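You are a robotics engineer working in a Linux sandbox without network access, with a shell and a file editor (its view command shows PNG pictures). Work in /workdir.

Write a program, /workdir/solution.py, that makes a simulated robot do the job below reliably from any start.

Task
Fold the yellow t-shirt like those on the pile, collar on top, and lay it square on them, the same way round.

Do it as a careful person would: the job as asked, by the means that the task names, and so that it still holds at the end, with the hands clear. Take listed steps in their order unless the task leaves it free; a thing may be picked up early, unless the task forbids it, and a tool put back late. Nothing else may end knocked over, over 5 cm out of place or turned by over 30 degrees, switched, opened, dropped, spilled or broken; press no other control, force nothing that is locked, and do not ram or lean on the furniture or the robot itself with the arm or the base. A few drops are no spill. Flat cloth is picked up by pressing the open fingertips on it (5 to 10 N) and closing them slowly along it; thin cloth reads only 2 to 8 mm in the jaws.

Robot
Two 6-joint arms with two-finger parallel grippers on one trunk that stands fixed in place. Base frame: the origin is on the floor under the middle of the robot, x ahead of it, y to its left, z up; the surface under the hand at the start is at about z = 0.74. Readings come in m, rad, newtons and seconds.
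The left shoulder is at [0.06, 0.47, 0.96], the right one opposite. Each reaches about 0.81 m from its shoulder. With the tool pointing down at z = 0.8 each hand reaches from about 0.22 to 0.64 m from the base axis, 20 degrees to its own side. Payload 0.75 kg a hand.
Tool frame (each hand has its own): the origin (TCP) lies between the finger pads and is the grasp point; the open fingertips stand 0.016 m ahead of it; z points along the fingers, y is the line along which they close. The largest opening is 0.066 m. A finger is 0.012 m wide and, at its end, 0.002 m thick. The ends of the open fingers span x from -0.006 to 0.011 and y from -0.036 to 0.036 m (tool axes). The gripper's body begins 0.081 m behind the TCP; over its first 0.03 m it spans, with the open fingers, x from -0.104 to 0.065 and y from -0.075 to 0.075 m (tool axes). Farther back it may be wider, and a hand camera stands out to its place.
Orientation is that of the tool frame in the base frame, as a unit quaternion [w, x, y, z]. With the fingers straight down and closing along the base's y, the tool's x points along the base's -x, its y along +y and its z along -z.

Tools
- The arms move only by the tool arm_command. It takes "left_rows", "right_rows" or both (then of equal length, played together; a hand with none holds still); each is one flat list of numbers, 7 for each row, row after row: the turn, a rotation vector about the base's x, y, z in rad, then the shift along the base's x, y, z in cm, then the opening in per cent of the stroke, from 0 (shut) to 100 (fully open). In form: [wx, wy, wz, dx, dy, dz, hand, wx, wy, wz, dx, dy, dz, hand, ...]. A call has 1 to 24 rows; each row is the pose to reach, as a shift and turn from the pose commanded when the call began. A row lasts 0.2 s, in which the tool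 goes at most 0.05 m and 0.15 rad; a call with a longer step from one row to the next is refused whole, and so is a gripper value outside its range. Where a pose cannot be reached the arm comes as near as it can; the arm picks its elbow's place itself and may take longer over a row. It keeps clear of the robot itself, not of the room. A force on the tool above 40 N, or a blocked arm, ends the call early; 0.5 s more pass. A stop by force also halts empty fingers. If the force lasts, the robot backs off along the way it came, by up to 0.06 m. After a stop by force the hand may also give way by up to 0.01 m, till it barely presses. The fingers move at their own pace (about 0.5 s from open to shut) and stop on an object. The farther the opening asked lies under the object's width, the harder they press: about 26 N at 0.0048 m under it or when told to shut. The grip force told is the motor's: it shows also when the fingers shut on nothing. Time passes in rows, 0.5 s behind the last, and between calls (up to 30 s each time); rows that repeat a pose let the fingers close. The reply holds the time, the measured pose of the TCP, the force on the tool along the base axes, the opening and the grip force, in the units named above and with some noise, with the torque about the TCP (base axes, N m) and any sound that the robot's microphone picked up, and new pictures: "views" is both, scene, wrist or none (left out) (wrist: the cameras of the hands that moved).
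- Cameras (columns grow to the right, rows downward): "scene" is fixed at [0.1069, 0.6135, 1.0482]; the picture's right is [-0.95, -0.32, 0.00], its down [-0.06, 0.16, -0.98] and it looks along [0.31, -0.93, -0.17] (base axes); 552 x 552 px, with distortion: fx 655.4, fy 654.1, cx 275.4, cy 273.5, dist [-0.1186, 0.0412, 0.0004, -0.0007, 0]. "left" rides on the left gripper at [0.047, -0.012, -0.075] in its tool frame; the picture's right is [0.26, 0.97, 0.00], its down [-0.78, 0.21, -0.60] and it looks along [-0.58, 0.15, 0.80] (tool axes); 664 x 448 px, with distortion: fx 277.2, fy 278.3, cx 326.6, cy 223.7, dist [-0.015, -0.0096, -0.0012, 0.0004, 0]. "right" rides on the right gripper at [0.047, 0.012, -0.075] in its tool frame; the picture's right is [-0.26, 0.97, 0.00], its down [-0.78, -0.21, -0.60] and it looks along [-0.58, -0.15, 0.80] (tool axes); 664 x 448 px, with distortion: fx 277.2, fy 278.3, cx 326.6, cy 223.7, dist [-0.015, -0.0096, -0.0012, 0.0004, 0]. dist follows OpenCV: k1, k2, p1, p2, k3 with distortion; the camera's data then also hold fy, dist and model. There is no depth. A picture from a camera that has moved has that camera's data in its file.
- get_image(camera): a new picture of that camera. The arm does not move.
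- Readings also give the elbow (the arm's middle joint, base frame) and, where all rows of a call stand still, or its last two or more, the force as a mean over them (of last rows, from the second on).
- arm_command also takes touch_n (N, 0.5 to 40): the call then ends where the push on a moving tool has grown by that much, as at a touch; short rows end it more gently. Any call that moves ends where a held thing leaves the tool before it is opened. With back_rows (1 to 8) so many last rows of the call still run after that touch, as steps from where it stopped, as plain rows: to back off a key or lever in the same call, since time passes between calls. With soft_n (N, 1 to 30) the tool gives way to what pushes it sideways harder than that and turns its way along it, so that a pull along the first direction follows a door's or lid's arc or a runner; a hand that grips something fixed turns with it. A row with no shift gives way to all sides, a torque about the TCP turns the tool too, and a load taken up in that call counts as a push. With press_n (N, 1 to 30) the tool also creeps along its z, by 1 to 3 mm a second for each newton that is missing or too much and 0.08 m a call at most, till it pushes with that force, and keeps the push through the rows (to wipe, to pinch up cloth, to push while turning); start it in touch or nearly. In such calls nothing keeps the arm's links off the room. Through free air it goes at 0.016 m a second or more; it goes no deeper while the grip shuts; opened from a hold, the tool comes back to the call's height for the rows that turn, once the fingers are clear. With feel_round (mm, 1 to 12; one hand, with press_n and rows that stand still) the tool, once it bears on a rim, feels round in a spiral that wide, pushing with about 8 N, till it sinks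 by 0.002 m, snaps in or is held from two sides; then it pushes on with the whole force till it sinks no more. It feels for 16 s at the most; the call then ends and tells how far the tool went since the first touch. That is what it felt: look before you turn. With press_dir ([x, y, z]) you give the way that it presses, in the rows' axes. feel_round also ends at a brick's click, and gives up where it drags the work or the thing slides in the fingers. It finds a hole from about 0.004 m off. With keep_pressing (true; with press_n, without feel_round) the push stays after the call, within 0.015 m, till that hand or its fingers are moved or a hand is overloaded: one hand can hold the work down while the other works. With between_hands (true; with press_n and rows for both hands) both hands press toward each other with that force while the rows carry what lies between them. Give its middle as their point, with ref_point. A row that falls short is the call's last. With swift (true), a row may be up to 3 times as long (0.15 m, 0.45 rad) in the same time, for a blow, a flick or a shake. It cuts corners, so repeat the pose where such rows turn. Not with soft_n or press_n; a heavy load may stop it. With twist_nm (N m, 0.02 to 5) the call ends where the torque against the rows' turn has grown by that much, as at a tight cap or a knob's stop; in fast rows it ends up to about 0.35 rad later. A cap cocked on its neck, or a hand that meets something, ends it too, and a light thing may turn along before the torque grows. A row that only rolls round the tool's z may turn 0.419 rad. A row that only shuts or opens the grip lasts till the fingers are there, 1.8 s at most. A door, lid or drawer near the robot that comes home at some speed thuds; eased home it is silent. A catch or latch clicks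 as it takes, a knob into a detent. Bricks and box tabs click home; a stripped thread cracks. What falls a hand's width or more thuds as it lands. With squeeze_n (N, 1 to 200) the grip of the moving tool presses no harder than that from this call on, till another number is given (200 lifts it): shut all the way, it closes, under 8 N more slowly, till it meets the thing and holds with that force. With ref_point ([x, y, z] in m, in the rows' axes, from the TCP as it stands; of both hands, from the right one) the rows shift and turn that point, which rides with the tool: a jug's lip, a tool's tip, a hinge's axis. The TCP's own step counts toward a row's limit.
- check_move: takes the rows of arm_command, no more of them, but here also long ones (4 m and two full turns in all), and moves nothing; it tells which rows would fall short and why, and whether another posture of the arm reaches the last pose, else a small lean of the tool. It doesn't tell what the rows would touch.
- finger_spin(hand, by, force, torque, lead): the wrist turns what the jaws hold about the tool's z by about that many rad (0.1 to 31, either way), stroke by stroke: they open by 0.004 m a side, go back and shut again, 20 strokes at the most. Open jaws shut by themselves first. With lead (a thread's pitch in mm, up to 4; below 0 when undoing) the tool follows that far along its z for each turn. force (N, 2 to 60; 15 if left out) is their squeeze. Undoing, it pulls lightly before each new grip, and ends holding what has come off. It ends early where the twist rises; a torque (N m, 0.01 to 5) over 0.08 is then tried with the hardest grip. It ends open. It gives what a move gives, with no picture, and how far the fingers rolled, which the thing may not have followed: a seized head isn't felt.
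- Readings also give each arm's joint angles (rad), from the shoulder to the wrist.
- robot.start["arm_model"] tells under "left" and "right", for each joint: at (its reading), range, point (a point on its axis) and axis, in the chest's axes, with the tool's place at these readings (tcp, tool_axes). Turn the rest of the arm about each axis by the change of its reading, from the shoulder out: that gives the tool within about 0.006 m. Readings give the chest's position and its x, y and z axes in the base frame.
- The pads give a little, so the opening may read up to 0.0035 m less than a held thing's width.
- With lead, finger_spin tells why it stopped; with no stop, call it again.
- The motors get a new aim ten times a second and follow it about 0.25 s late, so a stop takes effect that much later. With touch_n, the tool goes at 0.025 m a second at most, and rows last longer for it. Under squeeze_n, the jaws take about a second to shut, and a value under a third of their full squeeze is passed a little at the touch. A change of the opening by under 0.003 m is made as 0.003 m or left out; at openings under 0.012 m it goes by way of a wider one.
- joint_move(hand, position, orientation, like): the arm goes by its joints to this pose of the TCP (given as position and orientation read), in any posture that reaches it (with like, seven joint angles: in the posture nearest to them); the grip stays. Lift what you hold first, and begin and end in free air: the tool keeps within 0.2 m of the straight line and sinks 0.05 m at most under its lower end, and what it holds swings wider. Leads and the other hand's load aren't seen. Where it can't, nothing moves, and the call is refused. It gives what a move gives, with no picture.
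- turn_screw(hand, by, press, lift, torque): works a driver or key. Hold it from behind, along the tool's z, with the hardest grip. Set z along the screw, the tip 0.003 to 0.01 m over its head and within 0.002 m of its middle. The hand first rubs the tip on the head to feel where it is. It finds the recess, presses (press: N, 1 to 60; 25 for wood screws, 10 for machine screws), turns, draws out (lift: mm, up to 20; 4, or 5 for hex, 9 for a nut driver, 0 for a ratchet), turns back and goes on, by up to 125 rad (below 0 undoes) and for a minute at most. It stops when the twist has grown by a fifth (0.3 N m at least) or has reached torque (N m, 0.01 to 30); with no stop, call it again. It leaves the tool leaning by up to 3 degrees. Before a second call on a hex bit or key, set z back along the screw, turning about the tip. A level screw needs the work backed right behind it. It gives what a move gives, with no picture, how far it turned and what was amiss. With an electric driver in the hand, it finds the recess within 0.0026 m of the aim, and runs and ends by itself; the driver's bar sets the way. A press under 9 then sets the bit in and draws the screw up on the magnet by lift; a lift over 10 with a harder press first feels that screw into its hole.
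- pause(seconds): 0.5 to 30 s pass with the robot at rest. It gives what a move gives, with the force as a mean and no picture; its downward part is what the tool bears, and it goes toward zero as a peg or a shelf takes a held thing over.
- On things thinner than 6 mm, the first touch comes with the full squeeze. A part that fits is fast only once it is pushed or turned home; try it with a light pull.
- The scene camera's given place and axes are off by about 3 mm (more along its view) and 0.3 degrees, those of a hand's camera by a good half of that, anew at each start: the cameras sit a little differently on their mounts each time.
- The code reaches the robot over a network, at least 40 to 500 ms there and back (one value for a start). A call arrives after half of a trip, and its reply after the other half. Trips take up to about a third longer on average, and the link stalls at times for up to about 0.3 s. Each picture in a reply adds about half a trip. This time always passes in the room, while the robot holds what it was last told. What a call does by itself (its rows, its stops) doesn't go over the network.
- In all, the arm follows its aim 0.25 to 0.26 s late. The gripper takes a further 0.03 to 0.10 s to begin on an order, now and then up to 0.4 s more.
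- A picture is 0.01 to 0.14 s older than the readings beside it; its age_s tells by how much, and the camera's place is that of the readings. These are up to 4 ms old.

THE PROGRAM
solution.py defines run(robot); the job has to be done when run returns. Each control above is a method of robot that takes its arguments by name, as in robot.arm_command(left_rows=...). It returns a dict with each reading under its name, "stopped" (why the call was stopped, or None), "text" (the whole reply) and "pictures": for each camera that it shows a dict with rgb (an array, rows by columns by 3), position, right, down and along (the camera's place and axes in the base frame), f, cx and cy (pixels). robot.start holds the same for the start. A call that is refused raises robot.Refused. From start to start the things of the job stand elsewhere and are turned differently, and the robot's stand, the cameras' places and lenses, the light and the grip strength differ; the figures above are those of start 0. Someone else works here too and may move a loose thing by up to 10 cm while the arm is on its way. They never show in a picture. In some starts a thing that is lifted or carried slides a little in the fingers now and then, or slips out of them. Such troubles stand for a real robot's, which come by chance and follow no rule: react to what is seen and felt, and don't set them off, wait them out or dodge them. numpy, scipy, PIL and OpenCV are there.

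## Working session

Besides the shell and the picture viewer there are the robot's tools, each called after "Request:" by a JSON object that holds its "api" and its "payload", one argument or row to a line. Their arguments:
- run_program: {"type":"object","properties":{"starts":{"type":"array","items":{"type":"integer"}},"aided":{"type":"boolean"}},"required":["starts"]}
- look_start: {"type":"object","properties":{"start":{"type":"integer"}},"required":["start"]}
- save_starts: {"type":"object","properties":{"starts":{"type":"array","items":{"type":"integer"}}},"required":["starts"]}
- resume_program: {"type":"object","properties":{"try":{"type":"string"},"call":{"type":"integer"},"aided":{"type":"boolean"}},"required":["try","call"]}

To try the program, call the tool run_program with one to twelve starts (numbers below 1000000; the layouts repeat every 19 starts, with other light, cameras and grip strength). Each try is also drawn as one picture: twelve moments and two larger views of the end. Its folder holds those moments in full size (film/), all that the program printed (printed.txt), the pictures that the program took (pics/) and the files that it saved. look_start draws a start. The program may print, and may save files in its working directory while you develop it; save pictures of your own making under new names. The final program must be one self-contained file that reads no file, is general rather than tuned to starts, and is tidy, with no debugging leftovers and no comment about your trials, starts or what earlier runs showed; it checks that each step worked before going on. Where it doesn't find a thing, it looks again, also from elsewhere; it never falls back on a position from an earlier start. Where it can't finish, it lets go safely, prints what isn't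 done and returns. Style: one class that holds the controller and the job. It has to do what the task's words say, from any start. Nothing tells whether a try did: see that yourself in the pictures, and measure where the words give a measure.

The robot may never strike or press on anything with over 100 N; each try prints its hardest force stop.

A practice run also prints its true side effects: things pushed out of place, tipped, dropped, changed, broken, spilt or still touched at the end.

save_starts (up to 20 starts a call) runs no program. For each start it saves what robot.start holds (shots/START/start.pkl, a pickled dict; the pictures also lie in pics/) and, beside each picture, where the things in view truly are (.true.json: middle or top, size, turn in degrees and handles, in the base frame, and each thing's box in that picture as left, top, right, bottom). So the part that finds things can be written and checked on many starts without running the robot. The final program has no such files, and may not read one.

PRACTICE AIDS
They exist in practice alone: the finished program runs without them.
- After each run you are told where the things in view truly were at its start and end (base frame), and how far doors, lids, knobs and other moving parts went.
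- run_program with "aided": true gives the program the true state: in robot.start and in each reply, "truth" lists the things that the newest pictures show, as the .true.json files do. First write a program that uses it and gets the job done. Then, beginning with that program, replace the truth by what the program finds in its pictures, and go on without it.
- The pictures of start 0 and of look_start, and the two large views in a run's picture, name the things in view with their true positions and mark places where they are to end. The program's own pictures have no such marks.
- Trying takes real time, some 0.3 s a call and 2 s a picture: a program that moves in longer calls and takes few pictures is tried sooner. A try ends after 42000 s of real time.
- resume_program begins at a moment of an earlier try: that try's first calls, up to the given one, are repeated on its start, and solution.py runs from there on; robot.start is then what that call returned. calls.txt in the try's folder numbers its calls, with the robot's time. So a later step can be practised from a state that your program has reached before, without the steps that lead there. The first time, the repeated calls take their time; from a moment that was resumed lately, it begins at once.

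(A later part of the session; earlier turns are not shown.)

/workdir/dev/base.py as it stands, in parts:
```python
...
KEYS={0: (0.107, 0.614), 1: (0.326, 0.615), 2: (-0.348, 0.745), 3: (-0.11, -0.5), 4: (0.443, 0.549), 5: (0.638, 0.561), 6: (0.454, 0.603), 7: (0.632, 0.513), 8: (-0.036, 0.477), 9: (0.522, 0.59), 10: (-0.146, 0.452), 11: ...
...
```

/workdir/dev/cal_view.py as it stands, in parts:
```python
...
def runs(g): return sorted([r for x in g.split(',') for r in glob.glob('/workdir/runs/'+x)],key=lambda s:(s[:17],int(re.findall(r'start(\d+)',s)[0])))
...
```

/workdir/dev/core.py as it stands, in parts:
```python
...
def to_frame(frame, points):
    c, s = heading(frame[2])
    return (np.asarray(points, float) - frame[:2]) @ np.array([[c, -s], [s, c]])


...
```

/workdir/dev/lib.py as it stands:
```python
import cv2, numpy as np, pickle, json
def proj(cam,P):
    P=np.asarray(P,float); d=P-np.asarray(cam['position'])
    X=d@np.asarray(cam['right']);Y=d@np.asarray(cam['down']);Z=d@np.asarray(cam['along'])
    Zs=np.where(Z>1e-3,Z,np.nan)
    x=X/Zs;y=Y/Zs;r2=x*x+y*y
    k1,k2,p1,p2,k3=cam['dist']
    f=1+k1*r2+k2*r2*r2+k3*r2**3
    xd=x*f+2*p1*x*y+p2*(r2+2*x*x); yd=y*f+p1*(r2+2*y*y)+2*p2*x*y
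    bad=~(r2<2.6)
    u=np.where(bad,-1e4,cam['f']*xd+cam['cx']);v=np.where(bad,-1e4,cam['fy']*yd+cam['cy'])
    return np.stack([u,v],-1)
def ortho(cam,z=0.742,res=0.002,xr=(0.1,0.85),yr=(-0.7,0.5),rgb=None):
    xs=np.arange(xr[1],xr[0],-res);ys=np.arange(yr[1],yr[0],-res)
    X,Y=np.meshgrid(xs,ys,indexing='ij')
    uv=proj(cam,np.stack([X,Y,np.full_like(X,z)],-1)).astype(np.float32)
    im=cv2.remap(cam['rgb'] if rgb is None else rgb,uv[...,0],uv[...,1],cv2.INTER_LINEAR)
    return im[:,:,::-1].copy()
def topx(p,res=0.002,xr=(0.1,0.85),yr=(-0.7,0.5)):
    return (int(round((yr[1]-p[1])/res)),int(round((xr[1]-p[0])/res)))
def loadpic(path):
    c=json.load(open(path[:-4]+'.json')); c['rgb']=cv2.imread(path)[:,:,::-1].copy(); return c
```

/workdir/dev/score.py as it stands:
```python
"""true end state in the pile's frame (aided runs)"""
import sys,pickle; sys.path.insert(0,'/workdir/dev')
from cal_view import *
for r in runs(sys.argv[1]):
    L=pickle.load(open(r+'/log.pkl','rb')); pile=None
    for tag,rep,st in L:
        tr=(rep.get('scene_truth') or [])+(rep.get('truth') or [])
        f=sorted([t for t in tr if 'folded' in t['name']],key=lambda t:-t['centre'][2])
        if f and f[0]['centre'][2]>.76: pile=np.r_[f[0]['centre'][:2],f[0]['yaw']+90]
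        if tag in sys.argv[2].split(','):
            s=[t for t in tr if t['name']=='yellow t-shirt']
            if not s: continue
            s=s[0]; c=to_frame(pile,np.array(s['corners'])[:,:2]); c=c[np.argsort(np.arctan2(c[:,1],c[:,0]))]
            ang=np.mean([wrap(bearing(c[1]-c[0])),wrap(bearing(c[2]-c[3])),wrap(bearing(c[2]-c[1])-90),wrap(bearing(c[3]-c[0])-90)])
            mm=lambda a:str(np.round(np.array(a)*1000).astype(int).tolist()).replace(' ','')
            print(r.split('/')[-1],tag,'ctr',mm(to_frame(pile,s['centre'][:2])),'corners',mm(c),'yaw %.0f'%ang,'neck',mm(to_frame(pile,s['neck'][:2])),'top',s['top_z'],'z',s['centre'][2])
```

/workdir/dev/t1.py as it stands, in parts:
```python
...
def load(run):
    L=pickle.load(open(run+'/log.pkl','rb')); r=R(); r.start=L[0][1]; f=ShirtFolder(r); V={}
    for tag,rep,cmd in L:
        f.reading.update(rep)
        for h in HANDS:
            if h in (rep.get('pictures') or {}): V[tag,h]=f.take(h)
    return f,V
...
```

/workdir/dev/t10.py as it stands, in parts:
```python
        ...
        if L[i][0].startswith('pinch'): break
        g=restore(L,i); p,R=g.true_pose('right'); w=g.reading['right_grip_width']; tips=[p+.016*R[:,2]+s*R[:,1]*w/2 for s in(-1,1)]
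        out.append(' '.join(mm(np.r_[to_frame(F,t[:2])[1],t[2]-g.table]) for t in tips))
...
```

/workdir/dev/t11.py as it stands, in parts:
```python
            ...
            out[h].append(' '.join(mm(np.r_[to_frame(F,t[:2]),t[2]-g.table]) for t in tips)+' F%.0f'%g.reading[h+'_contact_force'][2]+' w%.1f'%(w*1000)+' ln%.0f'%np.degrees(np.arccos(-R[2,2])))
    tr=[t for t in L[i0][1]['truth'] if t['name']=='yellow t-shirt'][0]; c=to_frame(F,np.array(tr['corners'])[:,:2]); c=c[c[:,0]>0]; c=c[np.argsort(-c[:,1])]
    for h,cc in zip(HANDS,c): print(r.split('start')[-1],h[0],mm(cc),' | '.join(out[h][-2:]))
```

```bash
cd /workdir; export OMP_NUM_THREADS=1; for k in 19 20 23 24 25 26 27 28 31 33 34 35; do echo "== $k oor=$(grep -c 'out of reach' runs/020_start$k/trace.txt) $(grep '^pinch' runs/020_start$k/notes.txt | cut -d' ' -f3 | tr '\n' ' ')"; grep "^back\|^packet\|^sq\|^withdraw" runs/020_start$k/notes.txt | cut -c1-110 | tr '\n' '|'; echo; done; python3 dev/score.py '020_*' sq1;  python3 dev/t10.py '020_*'; cp dev/s.png dev/s1.png; python3 dev/cal_view.py '020_*' 300 sq1:right:pile:.055 /4
```

```text
== 19 oor=0 [0.0038,0.002] [0.0046,0.0035] [0.0029,0.0029] [0.0067] 
back t=84 [0.403,-0.002,1.367,0.419,0.176] None|packet t=109 [0.402,-0.004,184.416,0.209,0.204] None|sq1 t=156 [0.018,0.012,-9.0]|
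== 20 oor=0 [0.0037,0.003] [0.0052,0.0033] [0.0056,0.0041] [0.007] 
back t=80 [0.398,-0.005,1.313,0.425,0.186] None|packet t=105 [0.395,0.0,182.455,0.211,0.209] None|sq1 t=149 [0.01,0.0,0.0]|
== 23 oor=0 [0.0051,0.0023] [0.0044,0.0033] [0.0046,0.0047] [0.0075] 
back t=79 [0.398,-0.003,2.322,0.425,0.183] None|packet t=104 [0.393,-0.008,182.881,0.216,0.197] None|sq1 t=146 [0.016,0.006,-3.0]|
== 24 oor=0 [0.0034,0.0022] [0.0036,0.0022] [0.0034,0.0034] [0.0034] [0.0] [0.0028] [0.0022] [0.0] [0.0] [0.0] [0.0] [0.0] 
back t=86 [0.4,-0.001,-0.039,0.422,0.184] None|packet t=111 [0.397,-0.011,179.345,0.212,0.199] None|withdraw t=160 achieve Trouble('the fingers get no hold of the cloth')|withdraw2 t=194 achieve Trouble('the fingers get no hold of the cloth')|withdraw3 t=227 achieve Trouble('the fingers get no hold of the cloth')|withdraw4 t=235 run Trouble("the packet won't come up onto the pile")|
== 25 oor=0 [0.0055,0.0022] [0.0055,0.0035] [0.0047,0.0043] [0.0075] 
back t=87 [0.4,-0.006,0.064,0.428,0.179] None|packet t=113 [0.399,-0.009,183.217,0.212,0.203] None|sq1 t=160 [0.012,0.0,-2.0]|
== 26 oor=0 [0.004,0.0028] [0.0038,0.0042] [0.0044,0.0032] [0.006] 
back t=80 [0.398,-0.006,0.884,0.421,0.173] None|packet t=103 [0.396,-0.006,180.092,0.214,0.21] None|sq1 t=147 apart|withdraw t=147 run Trouble('the shirt has come apart on the pile')|
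== 27 oor=0 [0.0037,0.0022] [0.004,0.0031] [0.0025,0.0043] [0.0059] 
back t=79 [0.399,-0.004,0.822,0.424,0.174] None|packet t=102 [0.4,0.004,180.614,0.213,0.202] None|sq1 t=145 apart|withdraw t=145 run Trouble('the shirt has come apart on the pile')|
== 28 oor=0 [0.0031,0.0024] [0.0034,0.0041] [0.0022,0.0022] [0.0043] 
back t=90 [0.4,-0.003,1.828,0.424,0.177] None|packet t=117 [0.398,-0.016,186.143,0.201,0.202] None|sq1 t=182 [0.01,0.02,-5.0]|sq2 t=197 [0.01,0.016,-2.0]|
== 31 oor=0 [0.0044,0.0026] [0.0041,0.003] [0.0041,0.0052] [0.0081] 
back t=82 [0.399,-0.003,0.462,0.426,0.184] None|packet t=106 [0.396,-0.001,182.633,0.211,0.215] None|sq1 t=164 [0.008,0.0,-5.0]|
== 33 oor=0 [0.0046,0.0029] [0.0048,0.0042] [0.0045,0.0046] [0.008] 
back t=89 [0.4,-0.003,0.925,0.424,0.172] None|packet t=115 [0.399,-0.01,179.923,0.211,0.201] None|sq1 t=164 [0.016,0.006,-5.0]|
== 34 oor=0 [0.0055,0.0021] [0.0046,0.0032] [0.005,0.0029] [0.0086] 
back t=87 [0.396,-0.004,1.51,0.428,0.182] None|packet t=112 [0.396,-0.018,182.156,0.213,0.202] None|sq1 t=159 [0.018,0.004,-4.0]|
== 35 oor=0 [0.0052,0.0018] [0.005,0.0031] [0.0038,0.0023] [0.0083] 
back t=90 [0.397,-0.004,1.439,0.428,0.18] None|packet t=118 [0.386,-0.005,184.008,0.215,0.209] None|sq1 t=169 [0.014,0.0,0.0]|
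020_start19 sq1 ctr [2,32] corners [[-88,-39],[84,-97],[104,120],[-66,136]] yaw -9 neck [107,3] top 0.828 z 0.791
020_start20 sq1 ctr [0,1] corners [[-94,-97],[102,-96],[98,102],[-97,94]] yaw 1 neck [99,-1] top 0.823 z 0.796
020_start23 sq1 ctr [1,3] corners [[-94,-87],[105,-90],[104,98],[-98,102]] yaw -0 neck [112,1] top 0.819 z 0.794
020_start25 sq1 ctr [5,1] corners [[-87,-91],[102,-99],[107,90],[-92,97]] yaw -1 neck [113,-3] top 0.821 z 0.794
020_start26 sq1 ctr [-2,59] corners [[-32,-96],[113,-46],[11,244],[-109,93]] yaw 28 neck [95,6] top 0.823 z 0.781
020_start27 sq1 ctr [-5,68] corners [[91,-91],[124,138],[-14,250],[-122,93]] yaw 59 neck [94,17] top 0.817 z 0.778
020_start28 sq1 ctr [-1,25] corners [[-89,-56],[78,-71],[117,107],[-74,124]] yaw -7 neck [101,-3] top 0.832 z 0.795
020_start31 sq1 ctr [-3,22] corners [[-99,-68],[94,-79],[101,116],[-86,127]] yaw -3 neck [104,13] top 0.822 z 0.793
020_start33 sq1 ctr [3,2] corners [[-90,-86],[101,-97],[96,106],[-94,99]] yaw 0 neck [107,2] top 0.818 z 0.794
020_start34 sq1 ctr [6,4] corners [[-84,-81],[105,-90],[111,91],[-90,105]] yaw -2 neck [114,0] top 0.821 z 0.794
020_start35 sq1 ctr [-5,3] corners [[-95,-86],[88,-105],[96,115],[-89,101]] yaw -1 neck [103,-13] top 0.83 z 0.796
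020_start19 W 192 [-118,63] [-56,85] | [-114,13] [-52,36] | [-113,-1] [-51,22] | [-53,6] [-46,8] w 67 [-2.9, -4.6, 19.3] [-1.6, -4.0, 11.1]
020_start20 W 199 [-117,68] [-57,90] | [-116,13] [-56,35] | [-116,-2] [-56,21] | [-61,2] [-54,4] w 70 [-1.3, -2.2, 11.7] [-0.4, -4.9, 12.6]
020_start23 W 194 [-113,65] [-53,87] | [-114,15] [-54,37] | [-114,-1] [-54,21] | [-55,4] [-48,6] w 75 [-2.3, -2.5, 13.1] [-3.8, -5.8, 10.9]
020_start24 W 196 [-129,62] [-69,84] | [-123,14] [-63,35] | [-124,-2] [-64,20] | [-67,2] [-64,4] w 34 [-4.6, -4.0, 15.2] [-5.2, -4.1, 12.7]
020_start25 W 197 [-122,67] [-60,90] | [-117,14] [-55,37] | [-117,-3] [-55,20] | [-64,1] [-57,3] w 75 [-3.9, -2.5, 9.4] [-4.7, -5.6, 10.2]
020_start26 W 207 [-119,62] [-59,84] | [-119,13] [-59,36] | [-119,0] [-59,23] | [-58,5] [-53,7] w 60 [-4.8, -6.1, 21.5] [-4.8, -6.4, 11.8]
020_start27 W 191 [-118,61] [-56,84] | [-115,15] [-53,38] | [-114,0] [-53,23] | [-53,3] [-47,5] w 59 [-4.4, -3.3, 14.5] [-6.6, -5.2, 12.6]
020_start28 W 192 [-143,63] [-84,85] | [-136,12] [-77,34] | [-136,-1] [-78,22] | [-84,3] [-80,4] w 43 [-4.6, -4.8, 19.1] [-3.7, -4.8, 10.5]
020_start31 W 202 [-129,60] [-71,81] | [-126,14] [-68,35] | [-125,-2] [-67,21] | [-69,3] [-62,6] w 81 [-2.4, -3.2, 13.7] [-4.8, -5.6, 11.5]
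020_start33 W 190 [-110,65] [-50,88] | [-111,14] [-51,36] | [-113,-1] [-53,21] | [-61,3] [-53,6] w 80 [-2.1, -2.5, 14.9] [-4.7, -4.8, 10.2]
020_start34 W 200 [-121,65] [-61,86] | [-119,13] [-59,35] | [-119,-1] [-59,21] | [-65,3] [-57,6] w 86 [-4.4, -5.2, 17.6] [-2.5, -5.2, 13.2]
020_start35 W 201 [-125,60] [-64,82] | [-117,14] [-56,36] | [-117,1] [-56,24] | [-57,7] [-49,9] w 83 [-4.6, -5.7, 17.5] [-4.8, -5.1, 11.6]
```

View /workdir/dev/s.png

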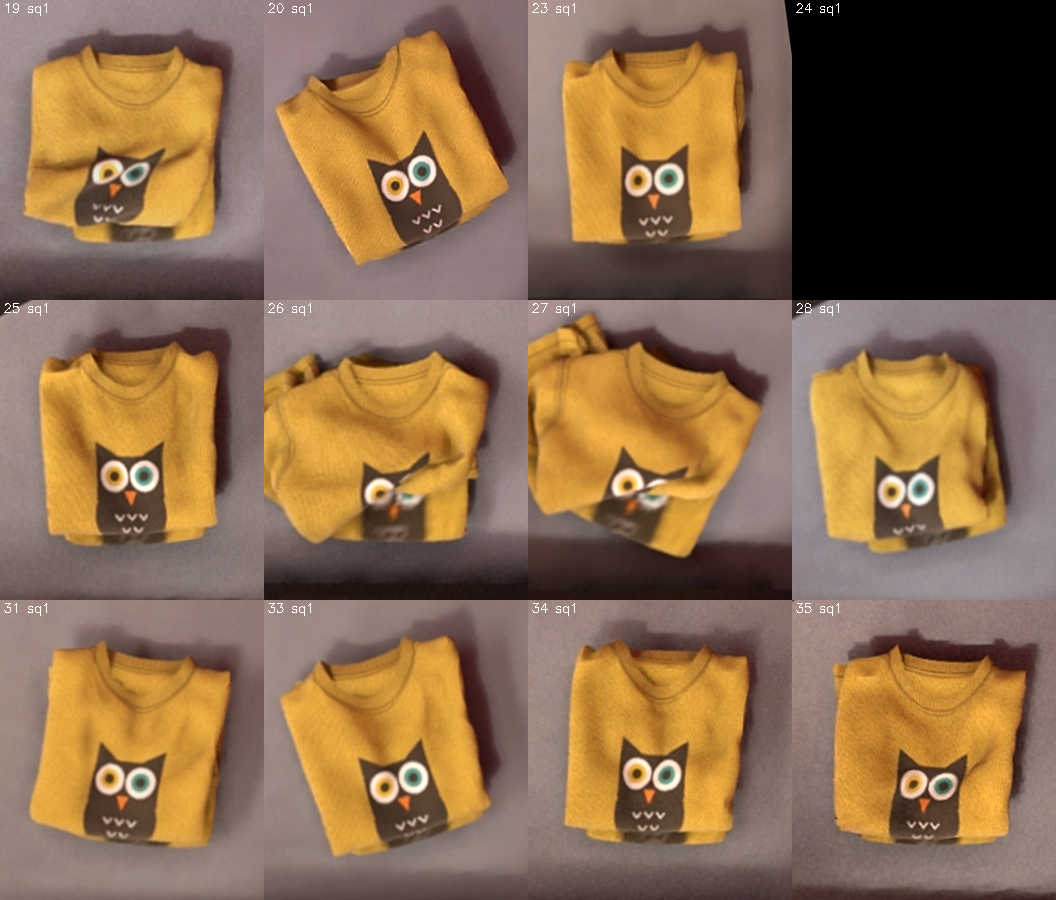

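```bash
cd /workdir; export OMP_NUM_THREADS=1; python3 - <<'E'
import pickle,numpy as np,sys
sys.path.insert(0,'dev')
from base import KEYS
for k in [19,20,23,24,25,26,27,28,31,33,34,35]:
    L=pickle.load(open(f'runs/020_start{k}/log.pkl','rb')); p=np.array(L[0][1]['pictures']['scene']['position']); print(k,p.round(2),min(KEYS,key=lambda q:np.linalg.norm(np.array(KEYS[q])-p[:2])),end=' | ')
E
echo; ls runs/020_start19; tail -1 solution.py | cut -c1-200; grep "^spun" runs/020_start*/notes.txt | cut -c10-150
```

```text
19 [-0.15 -0.51  1.04] 17 | 20 [-0.07  0.53  1.14] 18 | 23 [0.23 0.63 1.14] 13 | 24 [0.45 0.58 1.19] 6 | 25 [0.6  0.55 1.1 ] 12 | 26 [-0.12 -0.53  1.14] 3 | 27 [0.22 0.65 1.13] 13 | 28 [0.47 0.6  1.16] 6 | 31 [-0.18 -0.4   1.13] 11 | 33 [0.55 0.56 1.14] 12 | 34 [0.6  0.55 1.11] 12 | 35 [-0.04  0.5   1.12] 18 | 
calls.txt
film
film.png
log.pkl
notes.txt
pics
printed.txt
solution.py
trace.txt
OVER={'all':dict(split=True),0:dict(edge_lean=14,edge_u=.004),1:dict(edge_lean=20,edge_u=.01),4:dict(edge_lean=26,edge_u=.016),5:dict(edge_lean=14,edge_u=.016),6:dict(edge_lean=20,edge_u=.004,edge_bit
start19/notes.txt:spun t=131 [0.364,-0.159,-0.144,0.207,0.192] [0.364,-0.437,1.611] None
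start20/notes.txt:spun t=125 [0.313,-0.196,21.575,0.213,0.199] [0.427,-0.446,25.494] None
start23/notes.txt:spun t=123 [0.344,-0.194,8.59,0.214,0.194] [0.353,-0.459,3.134] None
start24/notes.txt:spun t=134 [0.414,-0.131,-4.918,0.214,0.196] [0.36,-0.394,-11.269] None
start24/notes.txt:spun2 t=168 [0.415,-0.127,-1.61,0.21,0.191] [0.36,-0.394,-11.221] None
start24/notes.txt:spun3 t=201 [0.412,-0.091,3.503,0.21,0.186] [0.361,-0.394,-11.264] the packet won't turn the pile's way round
start24/notes.txt:spun4 t=235 [0.415,-0.086,2.89,0.21,0.193] [0.36,-0.394,-11.195] the packet won't turn the pile's way round
start25/notes.txt:spun t=133 [0.391,-0.128,11.747,0.208,0.197] [0.408,-0.398,3.138] None
start26/notes.txt:spun t=124 [0.35,-0.09,-0.427,0.209,0.207] [0.336,-0.363,-0.794] None
start27/notes.txt:spun t=124 [0.443,-0.177,-12.773,0.21,0.191] [0.344,-0.433,-22.178] None
start28/notes.txt:spun t=139 [0.373,-0.157,23.466,0.197,0.192] [0.424,-0.431,12.209] the packet won't turn the pile's way round
start28/notes.txt:spun2 t=154 [0.368,-0.176,12.039,0.199,0.193] [0.424,-0.431,12.026] None
start31/notes.txt:spun t=128 [0.42,-0.158,16.367,0.215,0.202] [0.404,-0.436,-2.445] the packet won't turn the pile's way round
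start31/notes.txt:spun2 t=141 [0.411,-0.167,2.539,0.21,0.207] [0.404,-0.436,-2.493] None
start33/notes.txt:spun t=137 [0.315,-0.167,16.684,0.213,0.19] [0.386,-0.428,17.93] None
start34/notes.txt:spun t=134 [0.385,-0.164,5.0,0.211,0.2] [0.379,-0.442,-1.131] None
start35/notes.txt:spun t=142 [0.41,-0.126,-3.316,0.214,0.201] [0.399,-0.407,-2.606] None
```

View /workdir/dev/s1.png

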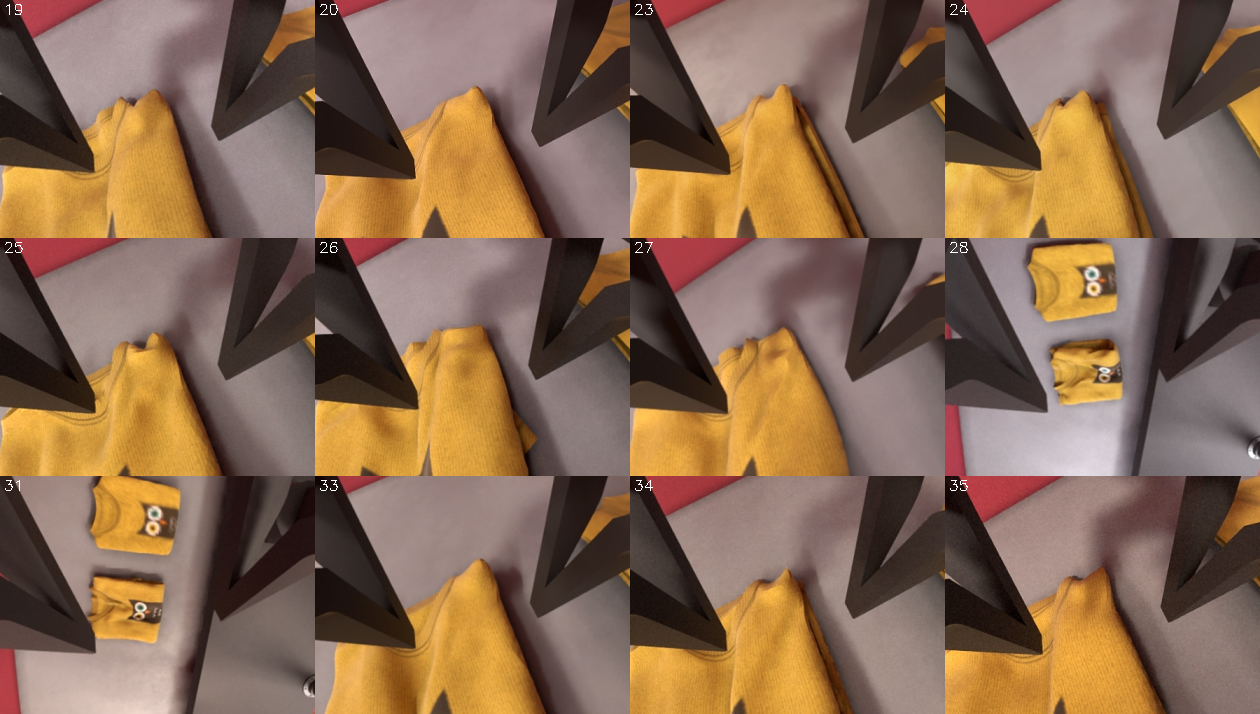

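```bash
cd /workdir; export OMP_NUM_THREADS=1; python3 - <<'E'
import sys,pickle; sys.path.insert(0,'dev')
from cal_view import *
mm=lambda a:str(np.round(np.array(a)*1000).astype(int).tolist()).replace(' ','')
for r in runs('020_*'):
    L=pickle.load(open(r+'/log.pkl','rb')); z0=None
    for i,(tag,rep,st) in enumerate(L):
        if tag.startswith('spun') or tag=='lay1':
            s=[t for t in rep['truth'] if t['name']=='yellow t-shirt'][0]; F=st['frame']; f=lambda p:np.c_[to_frame(F,np.array(p)[...,:2]),np.array(p)[...,2]-.74]
            if tag=='lay1': print(r[-2:],'w',mm(rep['right_grip_width']*10),'ctr',mm(f([s['centre']])-f([s0['centre']])),'hem',mm(f(s['own_corners'][:2])-f(s0['own_corners'][:2])),'cuff',mm(f(s0['own_corners'][2:])))
            s0=s
E
python3 dev/cal_view.py '020_*' 215 lay1:right /4; cp dev/s.png dev/s1.png;  python3 dev/cal_view.py '020_*' 215 lay2:right /4
```

```text
19 w 49 ctr [[1,-2,6]] hem [[0,2,-1],[4,6,19]] cuff [[-29,-20,5],[9,-15,4]]
20 w 63 ctr [[-4,-15,10]] hem [[-3,-19,0],[-6,-19,0]] cuff [[14,-58,18],[-11,30,5]]
23 w 72 ctr [[-2,-10,8]] hem [[-1,-18,0],[-6,-21,11]] cuff [[-14,-93,13],[10,-28,20]]
25 w 65 ctr [[-2,-12,7]] hem [[0,-21,-1],[-6,-17,1]] cuff [[31,-33,11],[18,4,5]]
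26 w 50 ctr [[0,-2,3]] hem [[0,0,1],[2,-7,4]] cuff [[-15,-93,1],[-20,17,5]]
27 w 50 ctr [[-3,8,4]] hem [[-3,8,0],[-5,1,4]] cuff [[-18,-33,11],[-18,47,9]]
28 w 38 ctr [[-2,-9,4]] hem [[-1,-13,0],[-3,-12,3]] cuff [[-41,-34,11],[-39,32,5]]
31 w 74 ctr [[-1,-6,6]] hem [[1,-12,0],[-7,-15,3]] cuff [[-27,-102,11],[40,6,5]]
33 w 74 ctr [[-1,-17,9]] hem [[-1,-25,-1],[-3,-23,1]] cuff [[-13,-83,12],[-9,34,9]]
34 w 71 ctr [[1,-14,6]] hem [[2,-21,0],[-1,-23,7]] cuff [[-17,-91,11],[-4,30,6]]
35 w 77 ctr [[0,-9,8]] hem [[0,-11,0],[-5,-16,3]] cuff [[-27,-98,12],[-10,-7,6]]
```

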